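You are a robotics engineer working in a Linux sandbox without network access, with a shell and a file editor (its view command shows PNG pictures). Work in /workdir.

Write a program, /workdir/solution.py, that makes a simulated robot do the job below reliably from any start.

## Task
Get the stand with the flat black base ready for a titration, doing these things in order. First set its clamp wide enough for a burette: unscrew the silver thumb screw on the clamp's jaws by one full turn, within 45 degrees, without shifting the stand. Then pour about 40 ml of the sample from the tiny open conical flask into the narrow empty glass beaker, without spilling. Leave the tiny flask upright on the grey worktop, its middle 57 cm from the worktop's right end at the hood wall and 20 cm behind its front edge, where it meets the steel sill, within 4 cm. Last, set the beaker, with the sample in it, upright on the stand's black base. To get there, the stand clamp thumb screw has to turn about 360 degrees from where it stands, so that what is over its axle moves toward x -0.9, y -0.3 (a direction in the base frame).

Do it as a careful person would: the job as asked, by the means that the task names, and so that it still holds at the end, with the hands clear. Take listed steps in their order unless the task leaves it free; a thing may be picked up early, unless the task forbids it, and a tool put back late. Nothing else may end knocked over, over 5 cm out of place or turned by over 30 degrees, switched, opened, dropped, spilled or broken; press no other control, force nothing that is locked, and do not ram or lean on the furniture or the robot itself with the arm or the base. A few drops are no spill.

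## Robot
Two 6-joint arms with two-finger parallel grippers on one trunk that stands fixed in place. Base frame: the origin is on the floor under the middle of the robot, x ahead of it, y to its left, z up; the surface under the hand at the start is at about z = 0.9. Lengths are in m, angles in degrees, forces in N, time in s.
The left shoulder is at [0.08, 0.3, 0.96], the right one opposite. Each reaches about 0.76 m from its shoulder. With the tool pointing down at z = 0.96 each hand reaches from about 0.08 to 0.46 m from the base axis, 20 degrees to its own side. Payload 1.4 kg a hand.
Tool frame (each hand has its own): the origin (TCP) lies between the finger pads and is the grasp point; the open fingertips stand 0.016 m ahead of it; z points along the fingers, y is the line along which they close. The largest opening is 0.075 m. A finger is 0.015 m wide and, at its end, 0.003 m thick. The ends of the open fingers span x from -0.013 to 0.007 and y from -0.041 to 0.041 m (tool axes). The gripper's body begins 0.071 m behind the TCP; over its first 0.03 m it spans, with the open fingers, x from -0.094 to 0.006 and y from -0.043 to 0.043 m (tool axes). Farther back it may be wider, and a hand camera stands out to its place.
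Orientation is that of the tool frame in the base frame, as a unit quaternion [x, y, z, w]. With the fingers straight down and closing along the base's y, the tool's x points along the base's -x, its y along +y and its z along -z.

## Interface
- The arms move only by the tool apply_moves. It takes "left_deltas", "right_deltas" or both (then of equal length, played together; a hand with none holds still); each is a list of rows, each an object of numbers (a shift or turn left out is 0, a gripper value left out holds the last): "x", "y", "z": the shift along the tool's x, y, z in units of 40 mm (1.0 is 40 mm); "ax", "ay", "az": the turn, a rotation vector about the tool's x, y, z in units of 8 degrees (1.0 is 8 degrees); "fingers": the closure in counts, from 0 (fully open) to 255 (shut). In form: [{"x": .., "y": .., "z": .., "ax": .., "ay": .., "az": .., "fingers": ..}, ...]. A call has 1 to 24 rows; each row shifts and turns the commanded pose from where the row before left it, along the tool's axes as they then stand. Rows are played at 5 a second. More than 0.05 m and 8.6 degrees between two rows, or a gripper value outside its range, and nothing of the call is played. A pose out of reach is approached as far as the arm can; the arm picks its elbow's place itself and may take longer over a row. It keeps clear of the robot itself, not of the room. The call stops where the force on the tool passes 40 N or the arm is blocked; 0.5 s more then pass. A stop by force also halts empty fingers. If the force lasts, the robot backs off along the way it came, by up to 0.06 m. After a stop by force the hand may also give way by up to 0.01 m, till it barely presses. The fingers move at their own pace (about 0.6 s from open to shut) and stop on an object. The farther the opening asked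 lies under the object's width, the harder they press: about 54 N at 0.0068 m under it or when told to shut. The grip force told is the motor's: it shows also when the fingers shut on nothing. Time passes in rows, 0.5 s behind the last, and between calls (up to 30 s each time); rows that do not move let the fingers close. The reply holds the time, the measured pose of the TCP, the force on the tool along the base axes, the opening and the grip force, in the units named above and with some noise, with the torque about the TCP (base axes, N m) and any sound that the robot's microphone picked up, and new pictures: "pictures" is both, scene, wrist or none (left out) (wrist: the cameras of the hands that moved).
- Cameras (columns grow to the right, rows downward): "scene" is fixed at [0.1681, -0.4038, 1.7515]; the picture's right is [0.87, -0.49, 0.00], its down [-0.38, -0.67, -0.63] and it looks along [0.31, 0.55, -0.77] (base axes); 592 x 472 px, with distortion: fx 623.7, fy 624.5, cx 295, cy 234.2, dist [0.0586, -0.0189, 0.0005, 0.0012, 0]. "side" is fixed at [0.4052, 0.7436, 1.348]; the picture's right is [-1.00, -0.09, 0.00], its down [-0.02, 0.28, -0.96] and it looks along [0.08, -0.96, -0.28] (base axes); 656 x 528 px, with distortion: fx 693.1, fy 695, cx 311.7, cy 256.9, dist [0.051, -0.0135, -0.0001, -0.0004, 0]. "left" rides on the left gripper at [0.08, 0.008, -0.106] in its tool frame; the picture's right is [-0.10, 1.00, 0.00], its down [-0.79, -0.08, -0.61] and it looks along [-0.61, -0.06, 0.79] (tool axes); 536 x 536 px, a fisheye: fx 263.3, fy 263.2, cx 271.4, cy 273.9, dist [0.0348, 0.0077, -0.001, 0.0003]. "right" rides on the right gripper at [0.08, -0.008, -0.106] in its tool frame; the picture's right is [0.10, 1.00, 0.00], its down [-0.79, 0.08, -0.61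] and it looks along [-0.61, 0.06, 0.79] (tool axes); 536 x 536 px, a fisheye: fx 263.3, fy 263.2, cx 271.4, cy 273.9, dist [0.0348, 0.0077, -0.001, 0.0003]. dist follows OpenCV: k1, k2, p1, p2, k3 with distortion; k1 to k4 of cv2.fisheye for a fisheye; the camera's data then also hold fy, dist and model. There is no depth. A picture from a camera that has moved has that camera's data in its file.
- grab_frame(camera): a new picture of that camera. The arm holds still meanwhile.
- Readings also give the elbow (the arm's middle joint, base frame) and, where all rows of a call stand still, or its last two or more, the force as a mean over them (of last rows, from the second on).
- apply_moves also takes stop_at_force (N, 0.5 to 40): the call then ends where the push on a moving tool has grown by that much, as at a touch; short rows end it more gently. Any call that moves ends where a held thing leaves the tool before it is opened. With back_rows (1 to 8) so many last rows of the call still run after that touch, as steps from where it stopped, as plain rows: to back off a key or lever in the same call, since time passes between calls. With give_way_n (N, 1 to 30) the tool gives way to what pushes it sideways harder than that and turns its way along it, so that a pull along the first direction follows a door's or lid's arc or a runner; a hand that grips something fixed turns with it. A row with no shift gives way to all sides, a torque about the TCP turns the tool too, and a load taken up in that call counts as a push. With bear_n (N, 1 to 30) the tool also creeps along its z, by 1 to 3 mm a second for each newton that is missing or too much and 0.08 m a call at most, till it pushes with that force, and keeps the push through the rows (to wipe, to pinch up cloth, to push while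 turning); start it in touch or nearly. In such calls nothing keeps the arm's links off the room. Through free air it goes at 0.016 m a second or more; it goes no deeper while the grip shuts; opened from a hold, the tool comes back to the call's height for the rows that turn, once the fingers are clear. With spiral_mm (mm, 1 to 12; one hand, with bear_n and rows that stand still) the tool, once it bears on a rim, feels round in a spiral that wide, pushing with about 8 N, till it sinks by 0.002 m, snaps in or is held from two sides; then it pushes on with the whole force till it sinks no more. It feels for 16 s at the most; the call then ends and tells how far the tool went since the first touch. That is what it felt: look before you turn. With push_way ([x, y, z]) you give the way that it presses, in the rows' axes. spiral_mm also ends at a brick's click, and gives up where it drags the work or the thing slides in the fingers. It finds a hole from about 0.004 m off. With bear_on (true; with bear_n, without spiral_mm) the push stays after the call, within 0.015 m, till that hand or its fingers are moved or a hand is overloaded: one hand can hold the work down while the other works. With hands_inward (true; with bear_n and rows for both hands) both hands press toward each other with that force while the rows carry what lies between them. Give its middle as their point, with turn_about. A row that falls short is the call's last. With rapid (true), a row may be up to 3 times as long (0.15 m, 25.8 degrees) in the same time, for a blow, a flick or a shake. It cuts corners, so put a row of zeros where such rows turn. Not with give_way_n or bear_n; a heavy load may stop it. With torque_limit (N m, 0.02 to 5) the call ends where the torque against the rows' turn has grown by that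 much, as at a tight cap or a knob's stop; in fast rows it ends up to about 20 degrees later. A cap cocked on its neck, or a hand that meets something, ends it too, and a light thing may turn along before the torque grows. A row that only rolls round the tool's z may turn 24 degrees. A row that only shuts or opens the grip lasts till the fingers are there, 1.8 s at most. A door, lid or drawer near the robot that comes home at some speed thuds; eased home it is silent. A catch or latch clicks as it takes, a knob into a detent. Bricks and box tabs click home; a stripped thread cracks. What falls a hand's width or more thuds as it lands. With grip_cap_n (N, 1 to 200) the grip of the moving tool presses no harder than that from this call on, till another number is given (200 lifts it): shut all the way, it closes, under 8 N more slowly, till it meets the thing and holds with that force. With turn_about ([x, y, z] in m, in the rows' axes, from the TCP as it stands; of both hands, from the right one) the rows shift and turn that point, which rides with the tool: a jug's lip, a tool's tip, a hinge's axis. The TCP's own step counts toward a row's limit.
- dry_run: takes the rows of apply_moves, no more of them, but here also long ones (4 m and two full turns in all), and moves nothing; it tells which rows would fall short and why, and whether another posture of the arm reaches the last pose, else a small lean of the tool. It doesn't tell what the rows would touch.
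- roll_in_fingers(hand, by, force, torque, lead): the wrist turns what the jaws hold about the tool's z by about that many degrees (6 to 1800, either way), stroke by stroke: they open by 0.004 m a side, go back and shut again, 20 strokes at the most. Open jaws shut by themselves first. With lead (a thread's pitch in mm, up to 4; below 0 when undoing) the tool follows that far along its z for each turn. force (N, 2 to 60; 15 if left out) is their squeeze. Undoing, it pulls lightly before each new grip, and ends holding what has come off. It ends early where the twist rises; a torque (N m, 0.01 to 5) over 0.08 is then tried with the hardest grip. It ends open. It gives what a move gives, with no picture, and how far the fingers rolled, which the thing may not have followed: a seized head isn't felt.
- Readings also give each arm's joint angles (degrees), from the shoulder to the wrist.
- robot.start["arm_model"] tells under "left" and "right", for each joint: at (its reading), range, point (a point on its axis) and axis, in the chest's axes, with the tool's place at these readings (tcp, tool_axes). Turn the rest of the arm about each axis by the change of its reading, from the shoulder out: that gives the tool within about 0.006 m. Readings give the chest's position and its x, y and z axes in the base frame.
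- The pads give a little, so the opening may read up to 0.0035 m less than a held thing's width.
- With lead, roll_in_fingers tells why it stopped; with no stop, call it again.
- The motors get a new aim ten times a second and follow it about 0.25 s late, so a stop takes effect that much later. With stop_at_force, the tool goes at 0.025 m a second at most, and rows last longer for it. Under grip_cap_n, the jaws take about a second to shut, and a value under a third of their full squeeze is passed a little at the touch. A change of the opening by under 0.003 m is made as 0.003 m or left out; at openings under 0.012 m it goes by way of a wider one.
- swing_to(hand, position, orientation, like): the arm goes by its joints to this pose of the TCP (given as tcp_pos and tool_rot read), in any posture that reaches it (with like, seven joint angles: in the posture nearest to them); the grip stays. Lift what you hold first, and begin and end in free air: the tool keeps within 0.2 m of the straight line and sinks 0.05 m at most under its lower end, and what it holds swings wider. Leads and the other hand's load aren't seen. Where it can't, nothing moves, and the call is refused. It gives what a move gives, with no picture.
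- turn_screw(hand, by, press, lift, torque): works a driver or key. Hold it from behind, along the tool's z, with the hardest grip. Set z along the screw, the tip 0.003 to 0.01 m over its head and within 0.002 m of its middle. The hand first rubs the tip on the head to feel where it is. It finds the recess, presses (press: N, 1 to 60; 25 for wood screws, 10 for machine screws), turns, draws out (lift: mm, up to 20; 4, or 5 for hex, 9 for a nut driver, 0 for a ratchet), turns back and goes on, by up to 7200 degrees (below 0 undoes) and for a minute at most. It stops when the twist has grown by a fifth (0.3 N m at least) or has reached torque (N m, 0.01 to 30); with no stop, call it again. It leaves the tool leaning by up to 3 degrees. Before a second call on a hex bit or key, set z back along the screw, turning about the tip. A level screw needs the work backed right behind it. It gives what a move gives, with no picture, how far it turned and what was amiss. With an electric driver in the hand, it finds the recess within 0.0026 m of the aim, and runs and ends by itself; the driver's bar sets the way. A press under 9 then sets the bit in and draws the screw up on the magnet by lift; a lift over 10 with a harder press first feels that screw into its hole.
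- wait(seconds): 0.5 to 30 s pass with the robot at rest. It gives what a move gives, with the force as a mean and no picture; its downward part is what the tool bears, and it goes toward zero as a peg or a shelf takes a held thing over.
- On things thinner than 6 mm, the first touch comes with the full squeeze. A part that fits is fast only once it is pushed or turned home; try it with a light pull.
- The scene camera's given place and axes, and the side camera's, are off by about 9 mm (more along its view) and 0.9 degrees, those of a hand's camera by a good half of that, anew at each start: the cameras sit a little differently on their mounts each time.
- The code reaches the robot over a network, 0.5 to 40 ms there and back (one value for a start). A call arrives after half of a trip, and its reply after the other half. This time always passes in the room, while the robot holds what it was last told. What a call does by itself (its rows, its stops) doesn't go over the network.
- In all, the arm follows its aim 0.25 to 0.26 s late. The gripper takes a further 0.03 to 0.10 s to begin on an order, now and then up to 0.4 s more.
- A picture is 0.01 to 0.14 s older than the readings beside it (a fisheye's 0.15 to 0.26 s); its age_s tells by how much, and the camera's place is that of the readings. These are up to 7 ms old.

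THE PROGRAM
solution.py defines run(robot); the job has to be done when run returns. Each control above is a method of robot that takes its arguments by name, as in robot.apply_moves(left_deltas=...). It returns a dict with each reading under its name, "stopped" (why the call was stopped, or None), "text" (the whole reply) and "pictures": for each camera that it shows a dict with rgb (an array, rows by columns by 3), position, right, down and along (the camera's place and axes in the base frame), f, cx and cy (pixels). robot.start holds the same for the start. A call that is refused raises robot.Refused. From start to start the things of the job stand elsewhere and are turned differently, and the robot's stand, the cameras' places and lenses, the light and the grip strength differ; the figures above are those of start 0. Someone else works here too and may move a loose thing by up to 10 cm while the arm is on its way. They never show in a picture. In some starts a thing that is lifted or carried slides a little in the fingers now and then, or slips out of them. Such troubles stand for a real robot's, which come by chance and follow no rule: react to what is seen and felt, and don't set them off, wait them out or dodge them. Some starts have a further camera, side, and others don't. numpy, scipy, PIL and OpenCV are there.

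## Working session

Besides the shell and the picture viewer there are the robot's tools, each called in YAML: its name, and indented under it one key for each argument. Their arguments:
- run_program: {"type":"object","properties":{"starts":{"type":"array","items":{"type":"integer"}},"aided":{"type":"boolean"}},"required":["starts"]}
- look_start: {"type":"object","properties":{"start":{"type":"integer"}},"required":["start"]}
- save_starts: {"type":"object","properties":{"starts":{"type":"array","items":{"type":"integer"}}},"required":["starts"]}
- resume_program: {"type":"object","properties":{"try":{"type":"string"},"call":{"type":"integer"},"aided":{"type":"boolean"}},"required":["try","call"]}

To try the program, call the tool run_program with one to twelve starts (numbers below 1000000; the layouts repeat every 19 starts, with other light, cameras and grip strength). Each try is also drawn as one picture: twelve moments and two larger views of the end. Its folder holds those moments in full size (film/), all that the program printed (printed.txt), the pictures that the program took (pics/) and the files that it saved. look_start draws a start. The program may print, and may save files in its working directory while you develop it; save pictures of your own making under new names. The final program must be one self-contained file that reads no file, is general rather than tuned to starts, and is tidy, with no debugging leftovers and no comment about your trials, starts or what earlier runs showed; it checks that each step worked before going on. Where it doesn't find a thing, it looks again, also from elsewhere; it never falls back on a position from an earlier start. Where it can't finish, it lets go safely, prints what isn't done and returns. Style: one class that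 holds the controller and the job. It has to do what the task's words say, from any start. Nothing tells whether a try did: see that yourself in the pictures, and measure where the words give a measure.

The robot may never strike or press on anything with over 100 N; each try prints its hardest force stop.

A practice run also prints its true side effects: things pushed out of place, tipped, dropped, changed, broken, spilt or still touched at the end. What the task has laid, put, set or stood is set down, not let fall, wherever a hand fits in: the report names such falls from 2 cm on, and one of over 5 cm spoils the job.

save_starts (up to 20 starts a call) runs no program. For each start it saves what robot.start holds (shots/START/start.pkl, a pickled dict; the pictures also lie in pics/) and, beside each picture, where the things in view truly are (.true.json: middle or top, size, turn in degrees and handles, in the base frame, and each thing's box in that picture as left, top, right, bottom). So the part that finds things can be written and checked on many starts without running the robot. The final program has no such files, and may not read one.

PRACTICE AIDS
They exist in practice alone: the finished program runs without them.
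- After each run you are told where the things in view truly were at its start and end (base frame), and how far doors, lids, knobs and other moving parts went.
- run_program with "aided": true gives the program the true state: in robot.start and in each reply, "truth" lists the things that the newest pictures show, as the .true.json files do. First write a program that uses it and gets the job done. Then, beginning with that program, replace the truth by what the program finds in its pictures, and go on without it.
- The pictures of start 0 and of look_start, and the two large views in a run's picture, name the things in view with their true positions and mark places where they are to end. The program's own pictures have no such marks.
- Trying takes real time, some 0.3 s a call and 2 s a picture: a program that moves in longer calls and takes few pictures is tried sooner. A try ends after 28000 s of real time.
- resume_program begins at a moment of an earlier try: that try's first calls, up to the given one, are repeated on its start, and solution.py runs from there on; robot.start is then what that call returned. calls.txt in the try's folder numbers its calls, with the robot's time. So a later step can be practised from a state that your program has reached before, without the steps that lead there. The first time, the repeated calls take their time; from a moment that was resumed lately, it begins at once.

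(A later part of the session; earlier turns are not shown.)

```bash
cd /workdir; sed -n 1,460p solution.py
```

```text
"""Gets the retort stand ready for a titration: opens its clamp, pours the sample and sets out the glassware.

The joint readings are some degrees off, so the hand cameras first calibrate both arms from overlapping pictures.
Everything else is found by fitting outlines of known size to those cameras' pictures. The right hand turns the
thumb screw, and the left hand handles the glassware. Lengths are in m and angles in degrees, unless noted.
"""
import copy
from types import SimpleNamespace as Record

import cv2
import numpy as np
from scipy import ndimage, optimize, spatial
from scipy.spatial.transform import Rotation

X, Y, Z = np.eye(3)


# ---- Geometry

def unit(v):
    v = np.asarray(v, float)
    return v / np.maximum(np.linalg.norm(v, axis=-1, keepdims=True), 1e-12)


def rot(vector):
    """The rotation matrix of a rotation vector (rad)."""
    return cv2.Rodrigues(np.asarray(vector, float))[0]


def rotvec(matrix):
    return Rotation.from_matrix(matrix).as_rotvec()


def turn(axis, degrees):
    return rot(np.asarray(axis, float) * np.radians(degrees))


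def nearest_half_turn(angle, near):
    """The angle, give or take half turns, that lies closest to near."""
    return angle + 180 * round((near - angle) / 180)


def aim(yaw, pitch, roll=0.0):
    """Tool axes for fingers that point along yaw and dip by pitch; unrolled, the camera hangs below."""
    return turn(Z, yaw) @ turn(Y, pitch + 90) @ turn(Z, roll)


def grid(*axes):
    return np.stack(np.meshgrid(*axes, indexing="ij"), -1).reshape(-1, len(axes))


def span(reach, step):
    count = round(reach / step)
    return np.arange(-count, count + 1) * step


def box(low, high, step):
    """Points, at most step apart, that fill a box."""
    return grid(*[np.linspace(a, b, 1 + int(np.ceil((b - a) / step))) for a, b in zip(low, high)])


def circle(radius, angles):
    """Points and directions on a level circle round the origin, at these angles (rad)."""
    outward = np.column_stack([np.cos(angles), np.sin(angles), 0 * angles])
    return radius * outward, np.cross(Z, outward)


def along_line(corners, step):
    """Points and directions, about step apart, on the straight pieces between the corners."""
    points, ways = [], []
    for a, b in zip(corners[:-1], corners[1:]):
        count = max(1, round(np.linalg.norm(b - a) / step))
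        points.append(a + np.outer((np.arange(count) + 0.5) / count, b - a))
        ways.append(np.tile(unit(b - a), (count, 1)))
    return np.vstack(points), np.vstack(ways)


def joined(outlines):
    return tuple(np.vstack(part) for part in zip(*outlines))


def box_outline(middle, size, axes, eye):
    """Points and directions on the silhouette of a box with these half sizes along its axes, from the eye."""
    edges = []
    for along, across in enumerate(([1, 2], [2, 0], [0, 1])):
        for signs in grid([1, -1], [1, -1]):
            faces = axes[:, across] * signs
            if ((eye - middle) @ faces).prod() < 0:
                ends = middle + faces @ size[across] + np.outer([-0.9, 0.9], size[along] * axes[:, along])
                edges.append(along_line(ends, 0.0016))
    return joined(edges)


def bar_outline(ends, radius, eye):
    """Points and directions on the silhouette of a round bar, from the eye."""
    points, ways = along_line(ends, 0.003)
    aside = radius * unit(np.cross(ways, eye - points))
    return joined([(points + aside, ways), (points - aside, ways)])


def eased(seconds):
    """Shares of a way, one to a row, that start and end gently."""
    count = max(1, int(np.ceil(5 * seconds)))
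    return (1 - np.cos(np.pi * np.arange(1, count + 1) / count)) / 2


def between(first, last, shares):
    """Poses on the straight way from one pose to another."""
    (p0, R0), (p1, R1) = first, last
    return [(p0 + share * (p1 - p0), R0 @ rot(share * rotvec(R0.T @ R1))) for share in shares]


# ---- Pictures of the hands' fisheye cameras

def make_view(picture):
    axes = np.column_stack([picture["right"], picture["down"], picture["along"]])
    rgb = np.asarray(picture["rgb"])
    return Record(rgb=rgb, grey=rgb.astype(np.float32).mean(2),
                  p=np.array(picture["position"], float), R=Rotation.from_matrix(axes).as_matrix(),
                  f=np.array([picture["f"], picture["fy"]]), c=np.array([picture["cx"], picture["cy"]]),
                  lens=[*picture["dist"][3::-1], 1])


def placed(view, p, R):
    """The same picture, taken to be from another pose."""
    other = copy.copy(view)
    other.p, other.R = p, R
    return other


def project(view, points):
    local = (np.asarray(points, float) - view.p) @ view.R
    radius = np.hypot(local[..., 0], local[..., 1]) + 1e-12
    angle = np.arctan2(radius, local[..., 2])
    return local[..., :2] * (angle * np.polyval(view.lens, angle ** 2) / radius)[..., None] * view.f + view.c


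def bearings(view, pixels):
    """Unit rays through the pixels, in the camera's axes."""
    flat = (np.asarray(pixels, float) - view.c) / view.f
    angle = radius = np.linalg.norm(flat, axis=-1, keepdims=True)
    for _ in range(10):
        angle = radius / np.polyval(view.lens, angle ** 2)
    return np.concatenate([unit(flat) * np.sin(angle), np.cos(angle)], -1)


def sample(image, pixels, outside=np.nan):
    return ndimage.map_coordinates(image, [pixels[..., 1], pixels[..., 0]], order=1, cval=outside)


def trace(view, points, ways):
    """Pixels of an outline and its normals there, which point to the right of the way it runs."""
    pixels = project(view, points)
    ahead = unit(project(view, points + 1e-4 * ways) - pixels)
    return pixels, np.stack([-ahead[..., 1], ahead[..., 0]], -1)


def step_across(image, pixels, normals, half=1.0):
    """How much brighter the image is on the normals' side; zero where it is unknown."""
    return np.nan_to_num(sample(image, pixels + half * normals) - sample(image, pixels - half * normals))


def snap_to_edges(image, pixels, normals, reach):
    """The strongest step within reach along each normal: its pixel and its height."""
    offsets = span(reach, 0.25)
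    steps = step_across(image, pixels[:, None] + offsets[:, None] * normals[:, None], normals[:, None])
    steps = ndimage.gaussian_filter1d(steps, 2.0, axis=1, mode="nearest")
    best = steps.argmax(1)
    inner = (best > 0) & (best < len(offsets) - 1)
    return pixels + offsets[best, None] * normals, np.maximum(steps.max(1), 0) * inner


def edge_likeness(view, pixels, normals):
    """Between 0 and 1: how clearly the picture has an edge at each pixel, square to its normal."""
    across = step_across(view.grey, pixels, normals)
    along = step_across(view.grey, pixels, normals[..., ::-1] * [1, -1])
    return across ** 2 / (across ** 2 + 3 * along ** 2 + 15 ** 2)


def outline_scores(view, outline, reach):
    """How well the outline fits the picture, by its shift in half pixels (columns, rows)."""
    offsets, (pixels, normals) = span(reach, 0.5), trace(view, *outline)
    return edge_likeness(view, pixels + grid(offsets, offsets)[:, None], normals).mean(1).reshape(len(offsets), -1)


def lenient(scores, reach, cost):
    """Such scores, stacked, where a fit within reach counts too, at a cost for each square pixel that it lies off."""
    costs = cost * span(reach, 0.5) ** 2
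    return ndimage.grey_dilation(scores, structure=-np.add.outer(costs, costs)[None])


def edge_maps(view, blur):
    """How clearly the picture has an edge near each pixel, for each of twelve directions of its normal."""
    down, right = (np.nan_to_num(ndimage.gaussian_filter(view.grey, 0.9, order=order)) for order in ((1, 0), (0, 1)))
    maps = []
    for angle in np.arange(12) * np.pi / 12:
        across, along = right * np.cos(angle) + down * np.sin(angle), down * np.cos(angle) - right * np.sin(angle)
        maps.append(cv2.GaussianBlur(across ** 2 / (across ** 2 + 6 * along ** 2 + 1.5 ** 2), (0, 0), blur))
    return np.pad(np.array(maps) - np.mean(maps, 0), ((0, 0), (1, 1), (1, 1)))


def top_view(views, xs, ys, height):
    """The colours of a level plane, as the median over the views."""
    points, layers = grid(xs, ys, [height]).reshape(len(xs), len(ys), 3), []
    for view in views:
        pixels = project(view, points)
        colours = np.stack([sample(np.float32(band), pixels) for band in np.moveaxis(view.rgb, 2, 0)], -1)
        layers.append(np.where(np.isnan(sample(view.grey, pixels))[..., None], np.nan, colours))
    return np.ma.median(np.ma.masked_invalid(layers), 0).filled(np.nan)


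def describe(view):
    """Adds the rays and the looks of the picture's features to the view."""
    even = cv2.createCLAHE(2, (4, 4)).apply(view.rgb.mean(2).astype(np.uint8))
    finder = cv2.SIFT_create(3000, contrastThreshold=0.015, enable_precise_upscale=True)
    spots, looks = finder.detectAndCompute(even, None)
    view.rays = bearings(view, [spot.pt for spot in spots])
    view.looks = np.sqrt(looks / np.maximum(looks.sum(1, keepdims=True), 1))


def match_features(a, b, gate):
    """Pairs of features that look alike and lie within gate (rad) of each other's epipolar plane."""
    rays_a, rays_b = a.rays @ a.R.T, b.rays @ b.R.T
    planes = unit(np.cross(b.p - a.p, rays_a)).astype(np.float32)
    likeness = (a.looks @ b.looks.T) * (np.abs(planes @ rays_b.T.astype(np.float32)) < gate)
    i, j = np.arange(len(rays_a)), likeness.argmax(1)
    best, mutual = likeness[i, j], likeness.argmax(0)[j] == i
    likeness[i, j] = 0
    good = mutual & (best > 0.88) & (1 - best < 0.6 * (1 - likeness.max(1)))
    if a.hand == b.hand:  # what keeps its place in the picture is part of the hand
        good &= np.linalg.norm(a.rays - b.rays[j], axis=1) > 0.01
    return np.column_stack([i, j])[good]


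# ---- The robot

HANDS = ("left", "right")
JOINTS = [0, 1, 3, 4, 5, 6]  # the readings that belong to moving joints
LIMIT_MARGINS = np.radians(np.column_stack([[0.3, 0.3, 16, 0.3, 0.3, 0.3], [-0.3] * 6]))
JOINT_LAG = np.radians([0.12, 0.6, 0.55, 0.6, 0.22, 0.25])  # from friction
JOINT_GIVE = np.radians([0.5, 0.5, 1.3, 2.2, 6.0, 8.0])  # per N m of a load
LINK_MASSES = [1.2, 0.9, 0.45, 0.4, 0.8]  # kg
# An arm's errors: six joint offsets (rad), six joint compliances (rad per N m), turn and shift of its camera.
ERROR_MEAN = np.r_[np.zeros(6), np.radians([0, 0.04, 0.05, 0.55, 0.55, 0.55]), np.zeros(6)]
ERROR_SPREAD = np.r_[np.radians([1.5] * 6 + [0.01, 0.02, 0.04, 0.15, 0.25, 0.3] + [0.4] * 3), [0.008] * 3]

# The hand in its tool frame; a finger is given as it stands when shut.
OPEN = 0.075
FINGER_OUTLINE = np.array([[7, 21.5, -49.2], [7, 6.4, -12.9], [5.3, 2.5, 16], [5.3, 0, 16],
                           [-7.7, 0, 16], [-37.2, 0.6, -22]]) / 1000
FINGER_PARTS = (np.array([[6, 0, 16], [6, 3, 16], [-7, 0, 16], [7, 0, -13], [7, 7, -13], [-31, 0, -13]]) / 1000,
                np.array([[7, 0, -13], [7, 7, -13], [-31, 0, -13], [7, 23, -50], [7, 0, -70], [7, 23, -70],
                          [-90, 0, -65]]) / 1000)
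GRIPPER_BODY = grid([-0.09, 0.008], [-0.045, 0.045], [-0.056, -0.16])
HAND_BULK = np.vstack([box([-0.094, -0.043, -0.101], [0.006, 0.043, -0.071], 0.035),  # body
                       box([-0.08, -0.03, -0.22], [0.015, 0.03, -0.13], 0.05),  # wrist
                       box([0.068, -0.008, -0.128], [0.1, 0.024, -0.1], 0.04)])  # left camera

# Where the left hand looks from at first, and mirrored the right one: x, y, z, yaw, pitch, roll.
SURVEY = np.array([[0.33, 0.27, 1.12, 0, 55, 0], [0.38, 0.20, 1.20, -15, 25, 35],
                   [0.40, 0.12, 1.16, -30, 35, 70], [0.36, 0.06, 1.12, -45, 45, 0],
                   [0.42, 0.10, 1.10, -25, 60, -20], [0.40, 0.05, 1.20, -15, 35, -60],
                   [0.36, 0.12, 1.24, -35, 10, -20], [0.30, 0.20, 1.18, -35, 45, 0]])

# ---- The things; the stand's parts are given from the middle of its base's top

WORKTOP = 0.9
MAP_CELL = 0.003
BASE_HEIGHT = 0.018
BASE_TOP = np.array([0.0915, 0.0577, 0.0])  # half length, half width, depth under the top
BASE_FOOT = np.array([0.0974, 0.064, 0.013])
STAND_PARTS = np.vstack([box([-0.02, -0.04, 0.179], [0.04, -0.005, 0.203], 0.01),  # jaws
                         box([0.04, -0.03, 0.17], [0.09, 0.025, 0.21], 0.01),  # boss
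                         box([0.057, -0.003, 0], [0.071, 0.011, 0.45], 0.014)])  # rod
WING_ON_STAND = np.array([0.0325, -0.029, 0.193])  # the thumb screw's flat head

# The clamp from the middle of that wing: x toward its jaws, y out along the screw's axle, z up.
WING = np.array([0.0012, 0.0048, 0.0088])  # half sizes as it stands upright
BOSS = np.array([[-40, -18.4, 17.6], [11.4, 10, 7.2]]) / 1000  # middle, half sizes
CLAMP_BARS = np.array([[-42, -18, -40, -42, -18, 6, 4.2],  # both ends and the radius of the rod under the boss,
                       [-43, -19, 30, -43, -19, 55, 4.2],  # the rod over it,
                       [-28, -21.5, 12.2, 5, -22, 1.6, 2.6],  # the clamp's arm
                       [12, -22.4, 0.4, 44, -18, 0.4, 2.4]]) / 1000  # and its jaws

# A glass: its outside as (radius, height); rings as (radius, height, degrees to either side that show); the edges
# that tell how high it hangs in the fingers, with the lead that a lower fit needs to count as a slide; and its
# grip: the fingers' dip, the height at which they hold, that point in the tool, and the way to it (back, up).
FLASK = Record(name="flask", height=0.105, weight=1.1,
               profile=np.array([[27, 1], [30.7, 5], [32, 11], [31, 17], [11, 84], [11, 99]]) / 1000,
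               rings=((0.0118, 0.1025, 180), (0.03, 0.007, 60)),
               hanging=Record(profile=np.array([[31, 17], [21, 50]]) / 1000, lead=0.06,
                              rings=((0.013, 0.105, 80), (0.03, 0.007, 65), (0.0295, 0.004, 70))),
               pitch=25.0, grip_height=0.089, in_tool=np.array([-0.004, 0, 0.006]), way_in=(0.025, 0.045),
               opening=0.06, width=0.025, force=30.0)
BEAKER = Record(name="beaker", height=0.081, weight=1.0,
                profile=np.array([[28.7, 4], [28.7, 76]]) / 1000,
                rings=((0.0318, 0.0815, 180), (0.0283, 0.003, 80)),
                hanging=Record(profile=np.array([[28.7, 4], [28.7, 20]]) / 1000, lead=-0.02,
                               rings=((0.0318, 0.0815, 180), (0.027, 0.001, 70), (0.0285, 0.003, 70))),
                pitch=30.0, grip_height=0.049, in_tool=np.array([-0.004, 0, 0.004]), way_in=(0.065, 0.012),
                opening=OPEN, width=0.06, force=20.0)
FLASK_LIP = 0.0135  # radius
BEAKER_BORE = 0.0275  # radius
BEAKER_SCALE = np.array([[0.0044, 0.0524], [0, 120]])  # heights and the ml that its marks give

# ---- The job

STEPS = UNSCREW, POUR, PLACE_FLASK, PLACE_BEAKER = (
    "unscrewing the clamp", "pouring the sample", "placing the flask", "placing the beaker")

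FULL_TURN = 360.0
SCREW_TOP_MOVES = unit([-0.92, -0.31, 0])
MOST_STROKES = 16
LOWEST_PADS = 30.0  # the pads' angle round the axle at which a stroke starts at the earliest
WIDEST_SWING = 64.0  # up to which a pinch surely swings the wing the short way
SLANT = 40.0  # between the fingers and the screw's axle
WING_IN_TOOL = np.array([-0.004, 0.0, 0.0105])
WING_OPENING = 0.03
WING_SHORT = 0.0175  # an opening a little under the wing's length
WING_FORCE = 12.0  # N

DOSE = 40.0  # ml
# The way of the flask's lip: the tilt, its distance before the beaker's middle and its height.
LIP_WAY = np.array([[0, 0.072, 0.132], [25, 0.04, 0.13], [50, 0.01, 0.118], [75, 0.01, 0.105]])
DRY_TILT, FIRST_TILT, LAST_TILT = 50.0, 62.0, 108.0
CARRY_HEIGHT = 0.024
FLASK_FROM_CORNER = np.array([0.2, 0.57, 0.0])
BEAKER_ON_BASE = np.array([-0.024, -0.016, 0.0])


class Trouble(Exception):
    """A step that did not work."""


class Mishap(Trouble):
    """A glass slipped or was moved, so the step begins anew."""


class TitrationSetup:
    """The controller of both arms and the job. A pose is a place p with axes R, in the base frame."""

    def __init__(self, robot):
        self.robot = robot
        self.reading = dict(robot.start)
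        self.arms = {hand: self.model_arm(hand) for hand in HANDS}
        self.views, self.pairs, self.calibrated = [], [], False
        self.base = None  # the middle of the top of the stand's base, and its yaw (rad)
        self.corner = self.surroundings = None
        self.axle = self.wing = self.stroke = None
        self.strays = None  # rows of an angle of the pads and how far off the wing shows when they stand so
        self.deeper = 0.0  # how much farther the fingers go in to get hold of the screw
        self.feet = {}  # where each glass stands, by its name
        self.least_likeness = 0.15  # for a glass to count as seen at its place
        self.reached_for = self.held = None
        self.hold, self.slid = None, False  # the held glass's foot in the tool frame
        self.poured, self.tilt = 0.0, 0.0
        self.done = set()

    # ---- Arm model

    def model_arm(self, hand):
        model, chest = self.reading["arm_model"][hand], np.array(self.reading["chest position"])
        return Record(home=np.radians(model["at"])[JOINTS], limits=np.radians(model["range"])[JOINTS] + LIMIT_MARGINS,
                      axes=unit(np.array(model["axis"])[JOINTS]), points=np.array(model["point"])[JOINTS] + chest,
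                      tcp=np.array(model["tcp"]) + chest,
                      R=Rotation.from_matrix(np.transpose(model["tool_axes"])).as_matrix(),
                      command=self.read_pose(hand), errors=ERROR_MEAN.copy(), allowance=np.zeros(3), load=0.0,
                      mount=None, prior=None, prior_weight=None)

    def read_pose(self, hand):
        return (np.array(self.reading[hand + "_tcp_pos"]),
                Rotation.from_quat(self.reading[hand + "_tool_rot"]).as_matrix())

    def read_joints(self, hand):
        return np.radians(self.reading[hand + "_joint angles"])[JOINTS]

    def chain(self, hand, q):
        """The tool's place and axes at these joint angles (rad), and a point on each joint's axis with that axis."""
        arm, R, shift, points, axes = self.arms[hand], np.eye(3), np.zeros(3), [], []
        for axis, point, angle in zip(arm.axes, arm.points, q - arm.home):
            points.append(R @ point + shift)
            axes.append(R @ axis)
            R = R @ rot(axis * angle)
            shift = points[-1] - R @ point
        return R @ arm.tcp + shift, R @ arm.R, np.array(points), np.array(axes)

    def joint_step(self, hand, q, p, R, lever, damping):
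        """A damped step of the joints toward the pose, and the miss before it; lever weighs turns against shifts."""
        place, axes_now, points, axes = self.chain(hand, q)
        miss = np.r_[p - place, lever * rotvec(R @ axes_now.T)]
        slope = np.vstack([np.cross(axes, place - points).T, lever * axes.T])
        return np.linalg.solve(slope.T @ slope + damping * np.eye(6), slope.T @ miss), np.linalg.norm(miss)

    def solve_joints(self, hand, p, R, q, shift=0.0):
        limits = self.arms[hand].limits.T + shift + np.radians([[-2], [2]])
        for _ in range(60):
            step, miss = self.joint_step(hand, q, p, R, 0.2, 1e-4)
            if miss < 2e-5:
                return q
            q = np.clip(q + step * min(1, 0.4 / np.abs(step).max()), *limits)
        raise Trouble(f"the {hand} hand does not reach {np.round(p, 3)}")

    def exact_joints(self, hand):
        """Joint angles refined by the finer reading of the tool's pose."""
        q = self.read_joints(hand)
        return q + self.joint_step(hand, q, *self.read_pose(hand), 0.1, 0.03)[0]

    def gravity_torques(self, hand, q):
        p, R, points, axes = self.chain(hand, q)
        centres = np.vstack([(points[1:4] + points[2:5]) / 2, points[4], p + R @ [-0.044, 0, -0.11]])
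        weights = np.outer(LINK_MASSES, -9.81 * Z)
        return np.array([axes[j] @ np.cross(centres - points[j], weights)[max(j - 1, 0):].sum(0) for j in range(6)])

    def bend(self, hand, q):
        """By how much the links stand off the angles that the motors read."""
        errors = self.arms[hand].errors
        return errors[:6] + errors[6:12] * self.gravity_torques(hand, q)

    def droop(self, hand, q):
        """By how much the motors trail their command under what the hand carries."""
        p, _, points, axes = self.chain(hand, q)
        return self.arms[hand].load * JOINT_GIVE * np.cross(axes, p - points)[:, 2]

    def modelled_pose(self, hand, q):
        return self.chain(hand, q + self.bend(hand, q))[:2]

    def pose(self, hand):
        """Where the tool truly is: the readings, corrected by the calibration."""
        return self.modelled_pose(hand, self.exact_joints(hand))

    def motor_angles(self, hand, p, R, near):
        """The joint readings at which the tool truly has this pose."""
        bend = self.bend(hand, near)
        q = self.solve_joints(hand, p, R, near + bend, shift=bend)
        return q - self.bend(hand, q - bend)

    def reaches(self, hand, poses, spare=-3.0):
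        """Whether the arm gets through the poses with so many degrees to spare in each joint."""
        q, (low, high) = self.read_joints(hand), self.arms[hand].limits.T
        for pose in poses:
            try:
                q = self.motor_angles(hand, *pose, q)
            except Trouble:
                return False
            if np.degrees(np.minimum(q - low, high - q)).min() < spare:
                return False
        return True

    # ---- Motion

    def call(self, control, **arguments):
        reply = getattr(self.robot, control)(**arguments)
        self.reading.update(reply)
        return reply

    def play(self, hand, poses, **options):
        """Commands the poses, given as the motors read them, in rows. Tells whether all were played."""
        arm, steps = self.arms[hand], []
        p0, R0 = arm.command
        for p, R in poses:
```

```bash
cd /workdir; sed -n 460,900p solution.py
```

```text
        for p, R in poses:
            shift, twist = p - p0, rotvec(R0.T @ R)
            count = 1 + int(max(np.linalg.norm(shift) / 0.048, np.degrees(np.linalg.norm(twist)) / 8.4))
            for _ in range(count):
                row = np.r_[R0.T @ shift / 0.04, np.degrees(twist) / 8] / count
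                p0, R0 = p0 + shift / count, R0 @ rot(twist / count)
                steps.append((dict(zip(("x", "y", "z", "ax", "ay", "az"), map(float, row))), (p0, R0)))
        for first in range(0, len(steps), 24):
            rows, reached = zip(*steps[first:first + 24])
            reply = self.call("apply_moves", **{hand + "_deltas": list(rows)}, **options)
            if reply["stopped"] or "out of reach" in reply["text"]:
                arm.command = self.read_pose(hand)
                return False
            arm.command = reached[-1]
        return True

    def follow(self, hand, poses, **options):
        """Takes the tool through true poses. Each joint's command leads it by as much as friction holds it back."""
        arm, q, commands = self.arms[hand], self.exact_joints(hand), []
        lead = self.solve_joints(hand, *arm.command, q) - q - self.droop(hand, q)
        for p, R in poses:
            wanted = self.motor_angles(hand, p, R, q)
            q, lead = wanted, np.clip(lead + 4 * (wanted - q), -JOINT_LAG, JOINT_LAG)
            commands.append(self.chain(hand, np.clip(q + lead + self.droop(hand, q), *arm.limits.T))[:2])
        return self.play(hand, commands + commands[-1:], **options)

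    def move(self, hand, p, R=None, speed=0.12, spin=24.0):
        """Takes the tool straight to a true pose, starting and ending gently."""
        p0, R0 = self.pose(hand)
        R = R0 if R is None else R
        shares = eased(max(np.linalg.norm(p - p0) / speed, np.degrees(np.linalg.norm(rotvec(R0.T @ R))) / spin))
        if not self.follow(hand, between((p0, R0), (p, R), shares)):
            raise Trouble(f"the {hand} arm was stopped on its way")

    def approach(self, hand, before, p, R, within):
        """Comes to a pose from a place before it. Friction makes small corrections jerky, so a miss means a new run."""
        arm = self.arms[hand]
        for _ in range(3):
            if not self.reaches(hand, [(before + arm.allowance, R), (p + arm.allowance, R)]):
                arm.allowance = np.zeros(3)
            self.move(hand, before + arm.allowance, R)
            self.move(hand, p + arm.allowance, R, speed=0.035)
            miss = p - self.pose(hand)[0]
            arm.allowance = np.clip(arm.allowance + 0.6 * miss, -0.005, 0.005)
            if np.linalg.norm(miss) < within:
                break

    def park(self, hand):
        self.move(hand, np.array([0.25, 0.3 if hand == "left" else -0.3, 1.12]), aim(0, 55))

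    def set_opening(self, hand, width, **options):
        row = {"fingers": float(np.clip(255 * (1 - width / OPEN), 0, 255))}
        if self.call("apply_moves", **{hand + "_deltas": [row]}, **options)["stopped"]:
            self.arms[hand].command = self.read_pose(hand)
        return self.reading[hand + "_grip_width"]

    def grip(self, hand, force, narrowest=0.0):
        """Shuts the fingers with this force and tells how wide they stay."""
        width = self.set_opening(hand, narrowest, grip_cap_n=force)
        for _ in range(6):
            before, width = width, self.call("wait", seconds=0.5)[hand + "_grip_width"]
            if before - width < 0.0005 and self.reading[hand + "_grip_force"] > force / 2:
                break
        return width

    # ---- Cameras and calibration

    def camera_pose(self, hand, p, R):
        arm = self.arms[hand]
        return p + R @ (arm.mount[0] + arm.errors[15:]), R @ rot(arm.errors[12:15]) @ arm.mount[1]

    def modelled_eye(self, view):
        """The camera's pose for this picture by the arm's model alone."""
        return self.camera_pose(view.hand, *self.modelled_pose(view.hand, view.q))

    def look(self, hand):
        """A picture of the hand's camera, at its true place once the arms are calibrated."""
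        self.call("wait", seconds=0.5)
        view = make_view(self.call("grab_frame", camera=hand)["pictures"][hand])
        p, R = self.read_pose(hand)
        view.hand, view.q, view.opening = hand, self.exact_joints(hand), self.reading[hand + "_grip_width"]
        view.mount = R.T @ (view.p - p), R.T @ view.R
        if self.calibrated:
            view.p, view.R = self.modelled_eye(view)
            self.blank_hand(view)
        return view

    def view_from(self, hand, poses):
        """Pictures from those of the poses that the hand reaches."""
        views = []
        for pose in poses:
            if self.reaches(hand, between(self.pose(hand), pose, np.linspace(0.2, 1, 5))):
                self.move(hand, *pose)
                views.append(self.look(hand))
        return views

    @staticmethod
    def finger_parts(opening):
        return [(part + opening / 2 * Y) * [1, side, 1] for part in FINGER_PARTS for side in (1, -1)]

    def blank_hand(self, view):
        """Marks as unknown what the hand itself hides and what lies outside the lens's circle."""
        own = placed(view, *self.camera_pose(view.hand, np.zeros(3), np.eye(3)))
        rows, columns = np.indices(view.grey.shape)
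        hidden = (np.hypot(columns - view.c[0], rows - view.c[1]) > 1.13 * view.f[0]).astype(np.uint8)
        for corners in [GRIPPER_BODY] + self.finger_parts(view.opening):
            edges = np.linspace(corners[:, None], corners, 6).reshape(-1, 3)
            cv2.fillConvexPoly(hidden, cv2.convexHull(np.int32(np.round(project(own, edges)))), 1)
        view.grey = np.where(cv2.dilate(hidden, np.ones((3, 3))), np.float32("nan"), view.grey)

    def fit_fingers(self, hand, views):
        """Finds the camera's true mount from the fingers' outline; keeps it and its weight for the adjustment."""
        arm, spread = self.arms[hand], ERROR_SPREAD[12:]
        arm.mount = (np.mean([view.mount[0] for view in views], 0),
                     Rotation.from_matrix([view.mount[1] for view in views]).mean().as_matrix())
        image, corners = np.mean([view.grey for view in views], 0), FINGER_OUTLINE + OPEN / 2 * Y
        points, ways = joined([along_line(corners, 0.0015), along_line(corners[::-1] * [1, -1, 1], 0.0015)])

        def seen(guess):
            return placed(views[0], arm.mount[0] + guess[3:], rot(guess[:3]) @ arm.mount[1])

        def misses(guess, edges, normals, weights):
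            return np.r_[((project(seen(guess), points) - edges) * normals).sum(1) * weights, guess / spread]

        shifts = grid(*[span(0.024, 0.002)] * 3)
        outlines = trace(seen(np.zeros(6)), points - shifts[:, None], ways)
        error = np.r_[0, 0, 0, shifts[step_across(ndimage.gaussian_filter(image, 2), *outlines, 2).mean(1).argmax()]]
        for reach in (6, 3, 2):
            pixels, normals = trace(seen(error), points, ways)
            edges, heights = snap_to_edges(image, pixels, normals, reach)
            fit = optimize.least_squares(misses, error, loss="soft_l1", x_scale=spread,
                                         args=(edges, normals, np.minimum(heights / 25, 1) / 0.6))
            error = fit.x
        arm.errors[12:] = error
        arm.prior = np.r_[ERROR_MEAN[:12], error]
        arm.prior_weight = np.diag(ERROR_SPREAD ** -2.0)
        arm.prior_weight[12:, 12:] = fit.jac.T @ fit.jac

    def adjust(self, tolerance):
        """One Gauss-Newton step on the cameras' poses and both arms' errors. Tells how many matches agree.

        Matched rays should meet, each camera should lie where its arm puts it, and the errors should be likely."""
        views, size, agreeing = self.views, 6 * len(self.views) + 36, 0
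        normal, pull = np.zeros((size, size)), np.zeros(size)
        for a, b, matches in self.pairs:
            first, second = views[a].rays[matches[:, 0]] @ views[a].R.T, views[b].rays[matches[:, 1]] @ views[b].R.T
            base, planes = views[b].p - views[a].p, np.cross(first, second)
            scale = np.sqrt((np.cross(base, first) ** 2 + np.cross(base, second) ** 2).sum(1) + 0.05 * base @ base)
            misses, by_shift = planes @ base / scale, planes - np.outer(planes @ unit(base), unit(base))
            slope = np.hstack([np.cross(first, np.cross(second, base)), -by_shift,
                               np.cross(second, np.cross(base, first)), by_shift]) / scale[:, None]
            weights, block = 1 / (1 + (misses / tolerance) ** 2) ** 2, np.r_[6 * a:6 * a + 6, 6 * b:6 * b + 6]
            normal[np.ix_(block, block)] += slope.T @ (slope * weights[:, None]) / tolerance ** 2
            pull[block] += slope.T @ (misses * weights) / tolerance ** 2
            agreeing += weights.sum()
        columns = {hand: slice(size - 36 + 18 * k, size - 18 + 18 * k) for k, hand in enumerate(HANDS)}
        trust = np.repeat([1 / np.radians(0.15), 1 / 0.001], 3)
        for k, view in enumerate(views):
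            p, R, points, axes = self.chain(view.hand, view.q + self.bend(view.hand, view.q))
            eye, eye_axes = self.camera_pose(view.hand, p, R)
            by_joint = np.vstack([axes.T, np.cross(axes, eye - points).T])
            slope = np.zeros((6, size))
            slope[:, 6 * k:6 * k + 6] = np.eye(6)
            slope[:, columns[view.hand]] = -np.hstack([by_joint, by_joint * self.gravity_torques(view.hand, view.q),
                                                       np.kron(np.eye(2), R)])
            slope *= trust[:, None]
            normal += slope.T @ slope
            pull += slope.T @ (trust * np.r_[rotvec(view.R @ eye_axes.T), view.p - eye])
        for hand, arm in self.arms.items():
            normal[columns[hand], columns[hand]] += arm.prior_weight
            pull[columns[hand]] += arm.prior_weight @ (arm.errors - arm.prior)
        step = -np.linalg.solve(normal, pull)
        for view, change in zip(views, step.reshape(-1, 6)):
            view.p, view.R = view.p + change[3:], rot(change[:3]) @ view.R
        for hand, arm in self.arms.items():
            arm.errors = arm.errors + step[columns[hand]]
        return agreeing

    def tie_in(self, first, gate, tolerances):
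        """Matches the views from the first on with those before and adjusts all. Tells how many matches agree."""
        views = self.views
        self.pairs = [pair for pair in self.pairs if pair[1] < first] + [
            (a, b, match_features(views[a], views[b], gate)) for b in range(first, len(views))
            for a in range(b) if np.linalg.norm(views[a].p - views[b].p) > 0.02]
        return [self.adjust(tolerance) for tolerance in tolerances][-1]

    def calibrate(self, views):
        """Works out the errors of both arms and their cameras; further views make them finer near their poses."""
        first = len(self.views)
        self.views += views
        for view in views:
            describe(view)
        if not self.calibrated:
            for hand in HANDS:
                self.fit_fingers(hand, [view for view in views if view.hand == hand])
            for view in views:
                view.p, view.R = self.modelled_eye(view)
            self.tie_in(first, 0.16, np.geomspace(0.08, 0.004, 25))
        if self.tie_in(first, 0.025, np.geomspace(0.015, 0.003, 60)) < 500:
            raise Trouble("the hand cameras see too little to calibrate the arms")
        self.calibrated = True
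        for view in views:
            self.blank_hand(view)

    # ---- The stand and the worktop

    def on_stand(self, points):
        """Points given from the middle of the base's top, in the base frame of the robot."""
        return self.base[:3] + points @ rot(-self.base[3] * Z)

    def from_stand(self, points):
        return (points - self.base[:3]) @ rot(self.base[3] * Z)

    def on_ground(self, places):
        """The places, at the height of what lies under them: the stand's base or the worktop."""
        over_base = (np.abs(self.from_stand(places)) < BASE_TOP)[..., :2].all(-1, keepdims=True)
        return places * [1, 1, 0] + (self.base[2] - BASE_HEIGHT * ~over_base) * Z

    @staticmethod
    def base_outline(place, eye):
        """The outline of the stand's base from the eye; place is the middle of its top and its yaw."""
        axes, points, ways = rot(place[3] * Z), [], []
        for outward, way, reach in ((X, Y, 0.036), (Y, -X, 0.07), (-X, -Y, 0.036), (-Y, X, 0.07)):
            top, foot = (place[:3] + axes @ (outward * size - size * Z) for size in (BASE_TOP, BASE_FOOT))
            side_shows = (eye - top) @ np.cross(axes @ way, top - foot) > 0
            points.append((foot if side_shows else top) + np.outer(np.linspace(-reach, reach, 16), axes @ way))
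            ways.append(np.tile(axes @ way, (16, 1)))
        return np.vstack(points), np.vstack(ways)

    def fit_base(self, views, start):
        """Refines the base's place by its edges. Also tells which share of those in view was found."""
        place, slack = start, np.array([0.02, 0.02, 0.01, 0.1])

        def misses(guess, found):
            return np.concatenate([(guess - start) / slack] + [
                ((project(view, guess[:3] + local @ rot(-guess[3] * Z)) - edges) * normals).sum(1) * weights
                for view, local, edges, normals, weights in found])

        for reach in (8, 5, 3, 2):
            found, shown = [], 0
            for view in views:
                points, ways = self.base_outline(place, view.p)
                pixels, normals = trace(view, points, ways)
                edges, heights = snap_to_edges(view.grey, pixels, normals, reach)
                local = (points - place[:3]) @ rot(place[3] * Z)
                found.append((view, local, edges, normals, np.minimum(heights / 20, 1)))
                shown += np.isfinite(sample(view.grey, pixels)).sum()
            place = optimize.least_squares(misses, place, loss="cauchy", x_scale=slack, args=(found,)).x
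        return place, sum(weights.sum() for *_, weights in found) / max(shown, 30)

    def find_base(self, views):
        """Looks for a black plate of the base's size on the worktop. Gives its place, or None."""
        xs, ys, offsets = np.arange(0.25, 0.9, 0.004), np.arange(-0.6, 0.5, 0.004), span(0.14, 0.004)
        shade = np.log(np.nan_to_num(top_view(views, xs, ys, WORKTOP + 0.01).max(2), nan=80) + 10).astype(np.float32)
        cells, best = grid(offsets, offsets, [0]), (-np.inf, None)
        for yaw in np.radians(span(45, 3)):
            beyond = (np.abs(cells @ rot(yaw * Z)) - BASE_FOOT)[:, :2].max(1).reshape(len(offsets), -1)
            inside, around = beyond < -0.004, (beyond > 0.004) & (beyond < 0.02)
            contrast = cv2.filter2D(shade, -1, around / around.sum() - inside / inside.sum())
            i, j = np.unravel_index(contrast.argmax(), contrast.shape)
            best = max(best, (contrast[i, j], [xs[i], ys[j], WORKTOP + BASE_HEIGHT, yaw]))
        place, share = self.fit_base(views, np.array(best[1]))
        return place if best[0] > 0.4 and share > 0.4 else None

    def stand_shows(self, views, least_share):
        """Whether the views show the stand's base at its known place."""
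        place, share = self.fit_base(views, self.base)
        return share > least_share and np.linalg.norm(place[:2] - self.base[:2]) < 0.025

    def map_worktop(self, views):
        """Tells bare worktop by its hue, as it is round the stand's base, and notes what stands on it.

        Gives the corner where its front edge meets its right end, or None."""
        xs, ys = self.base[0] + np.arange(-0.3, 0.3, MAP_CELL), self.base[1] + np.arange(-0.8, 0.5, MAP_CELL)
        level, layers = self.base[2] - BASE_HEIGHT, []
        cells = grid(xs, ys, [level]).reshape(len(xs), len(ys), 3)
        from_base = (np.abs(self.from_stand(cells)) - BASE_FOOT)[..., :2].max(2)
        for hand in HANDS:
            colours = np.log([top_view([view], xs, ys, level) + 10 for view in views if view.hand == hand])
            hues = colours[..., 2] - colours[..., 0]
            layers += list(hues - np.nanmedian(hues[:, (from_base > 0.015) & (from_base < 0.05)]))
        odd = np.abs(ndimage.median_filter(np.ma.median(np.ma.masked_invalid(layers), 0).filled(1.0), 3))
        bare = ndimage.binary_opening(odd < 0.035, np.ones((3, 3)))
        rows = np.flatnonzero(bare[:, np.abs(ys - self.base[1]) < 0.25].mean(1) > 0.4)
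        if len(rows) == 0:
            return None
        front = rows[0]
        right = np.argmax(bare[front:].sum(0) * MAP_CELL > 0.03)
        if right < 15 or (odd[front:, right - 15] < 1).mean() < 0.3:  # what lies beyond that end was not in view
            return None
        taken = ndimage.binary_opening(odd > 0.06, np.ones((3, 3))) & (from_base > 0.025) & (cells[..., 0] > xs[front])
        taken = ndimage.binary_closing(taken, np.ones((5, 5)))
        depths = ndimage.distance_transform_edt(taken, (MAP_CELL / 3, MAP_CELL))
        heights = np.where(taken, 0.08 + 4 * depths, 0.01 * (from_base < 0))[::2, ::2]  # wide things count as tall
        things = [cells[::2, ::2][heights >= height] + height * Z for height in np.arange(0.005, 0.4, 0.015)]
        self.surroundings = spatial.KDTree(np.vstack(things + [self.on_stand(STAND_PARTS)]))
        return cells[front, right]

    def survey(self):
        """Calibrates the arms and finds the stand and the worktop's corner, from other places if it must."""
        for hand in HANDS:
            p = self.pose(hand)[0]
            self.move(hand, np.array([min(p[0], 0.33), p[1], 1.08]), aim(0, 65))
        for shift in ([0, 0, 0], [-0.03, 0.03, 0.04], [-0.05, -0.03, 0.02]):
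            views = []
            for hand, side in zip(HANDS, (1, -1)):
                poses = [((row[:3] + shift) * [1, side, 1], aim(*row[3:] * [side, 1, side])) for row in SURVEY]
                views += self.view_from(hand, poses)
                self.park(hand)
            self.calibrate(views)
            self.base = self.find_base(views)
            self.corner = None if self.base is None else self.map_worktop(views)
            if self.corner is not None:
                return
        raise Trouble("the stand or the worktop's edges were not found")

    # ---- Seeing the thumb screw

    def screw_scores(self, view, angles, reach):
        """How well the clamp fits the picture, by its wing's angle and by its shift in half pixels (columns, rows).

        The fixed parts keep the fit from taking one of them for the wing."""
        axes = np.column_stack([np.cross(self.axle, Z), self.axle, Z])
        own = placed(view, (view.p - self.wing) @ axes, axes.T @ view.R)
        bars = [bar_outline(bar[:6].reshape(2, 3), bar[6], own.p) for bar in CLAMP_BARS]
        fixed = outline_scores(own, joined([box_outline(*BOSS, np.eye(3), own.p), *bars]), reach)
        wings = [outline_scores(own, box_outline(np.zeros(3), WING, turn(Y, angle), own.p), reach) for angle in angles]
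        return lenient(wings + lenient(fixed[None], 1.0, 0.03), 2.5, 0.012) / 2

    def locate_wing(self, views, reach):
        """Searches round the expected place for the wing. Gives its middle, its angle and how well it fits."""
        angles, shifts = np.arange(0, 180, 5), grid(*[span(reach, 0.0005)] * 3)
        total = np.zeros((len(angles), 1)) - 0.015 * (shifts ** 2).sum(1) / reach ** 2
        for view in views:
            moved = project(view, self.wing + shifts) - project(view, self.wing)
            pixels = np.ceil(np.abs(moved).max())
            columns, rows = np.int32(np.round(2 * (moved + pixels))).T
            total += self.screw_scores(view, angles, pixels)[:, columns, rows] / len(views)
        angle, shift = np.unravel_index(total.argmax(), total.shape)
        return self.wing + shifts[shift], angles[angle], total.max()

    def stray(self, view, angle):
        """How far beside its known place a picture that looks along the axle shows the wing."""
        shifts, eye = grid(span(7, 0.5), span(7, 0.5)), view.p - self.wing
        scores = self.screw_scores(view, [angle], 7).ravel() - 0.001 * (shifts ** 2).sum(1)
        ray = view.R @ bearings(view, project(view, self.wing) + shifts[scores.argmax()])
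        return eye - ray * (eye @ self.axle) / (ray @ self.axle)

    def survey_screw(self, refine=False):
        """Looks at the screw from afar and from near, and tells the wing's angle. Seeks the stand anew if it must.

        With refine, the pictures first make the calibration finer."""
        for again, reach in enumerate((0.008, 0.012, 0.012)):
            if again:
                self.leave_screw()
                self.survey()
                self.expect_screw()
            self.stand_by_screw()
            self.set_opening("right", OPEN)
            views = self.view_from("right", [self.screw_pose(rise, rise, 0.075, 80) for rise in (54, 76, 98)])
            if not self.stand_shows(views, 0.55):
                continue
            stations = np.linspace(self.stroke.angles[0], self.stroke.angles[-1], 3)
            for station in stations[::-1]:
                self.move("right", *self.stroke_pose(station, 0.04))
                views.insert(0, self.look("right"))
            self.set_opening("right", WING_OPENING)
            if refine or again:
                self.calibrate(views)
            views = [placed(view, *self.modelled_eye(view)) for view in views]
            middle, angle, score = self.locate_wing(views, reach)
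            if score > 0.45:
                self.wing = middle
                self.strays = np.column_stack([stations, [self.stray(view, angle) for view in views[:3]]])
                self.plan_stroke()
                return angle
        raise Trouble("the thumb screw was not found")

    # ---- Turning the thumb screw

    def screw_pose(self, angle, rise, back, slant=SLANT):
        """The tool's pose with the wing between its pads, or drawn back from there along them.

        The hand stands rise degrees round the axle and is rolled so that the pads stand at the angle."""
        y = np.cross(self.axle, turn(self.axle, rise) @ Z)
        z = -turn(y, slant) @ self.axle
        roll = np.arctan(np.tan(np.radians(rise - angle)) / np.cos(np.radians(slant)))
        R = np.column_stack([np.cross(y, z), y, z]) @ rot(roll * Z)
        middle = self.wing + [np.interp(angle, self.strays[:, 0], column) for column in self.strays.T[1:]]
        return middle - R @ WING_IN_TOOL + back * (turn(self.axle, angle) @ Z + 0.12 * self.axle), R

    def stroke_pose(self, angle, back=0.0, further=0.0):
        """The stroke's pose at this angle of the pads; further turns it on about the axle with no change of roll."""
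        rise = np.interp(angle, self.stroke.angles, self.stroke.rises)
        return self.screw_pose(angle + further, rise + further, back - self.deeper)

    def expect_screw(self):
        """Takes the screw to be where the stand's place puts it."""
        self.axle = rot(self.base[3] * Z) @ np.cross(Z, SCREW_TOP_MOVES)
        self.wing, self.strays = self.on_stand(WING_ON_STAND), np.zeros((1, 4))
        self.plan_stroke()

    def plan_stroke(self):
        """Plans a stroke as long as the arm reaches: the pads' angles and the hand's rises from start to end."""
        def in_reach(angle, rise):
            poses = [self.screw_pose(angle, rise, back) for back in (0.04, -0.004)]
            return self.reaches("right", [(p + extra * X, R) for p, R in poses for extra in (0, 0.003)], spare=2.0)

        starts = [rise for rise in range(54, 70) if in_reach(LOWEST_PADS, rise)]
        ends = [(angle, rise) for angle, rise in grid(range(110, 123, 2), range(89, 102, 2)) if in_reach(angle, rise)]
        if not starts or not ends:
            raise Trouble("the right hand does not reach round the thumb screw")
        last, top = max(ends)
        self.stroke = Record(angles=(41, top - 9, last), rises=(starts[0], top - 7, top))

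    def stand_by_screw(self):
        self.move("right", *self.screw_pose(60, 60, 0.14, 80))

    def leave_screw(self):
        self.set_opening("right", WING_OPENING)
        self.stand_by_screw()
        self.park("right")

    def make_stroke(self, angle, wanted):
        """Pinches the wing and turns it one stroke, by what is wanted at the most. Tells the least and most it went.

        A pinch swings the wing flat to the pads. Where it might swing either way, it is taken by its ends, and the
        fingers stay so wide that it cannot swing far."""
        angles, rises = self.stroke.angles, self.stroke.rises
        angle = (angle - angles[0] + WIDEST_SWING) % 180 + angles[0] - WIDEST_SWING
        by_ends = angle > angles[-1] - 10
        if by_ends:
            start = np.clip(angle - 90, LOWEST_PADS, angles[0])
            swing, room, narrowest = 6, rises[-1] - rises[0], WING_SHORT
        else:
            start = max(angle, angles[0])
            swing, room, narrowest = start - angle, angles[-1] - start, 0.0

        def pose_after(sweep, back=0.0):
            return self.stroke_pose(start, back, sweep) if by_ends else self.stroke_pose(start + sweep, back)
```

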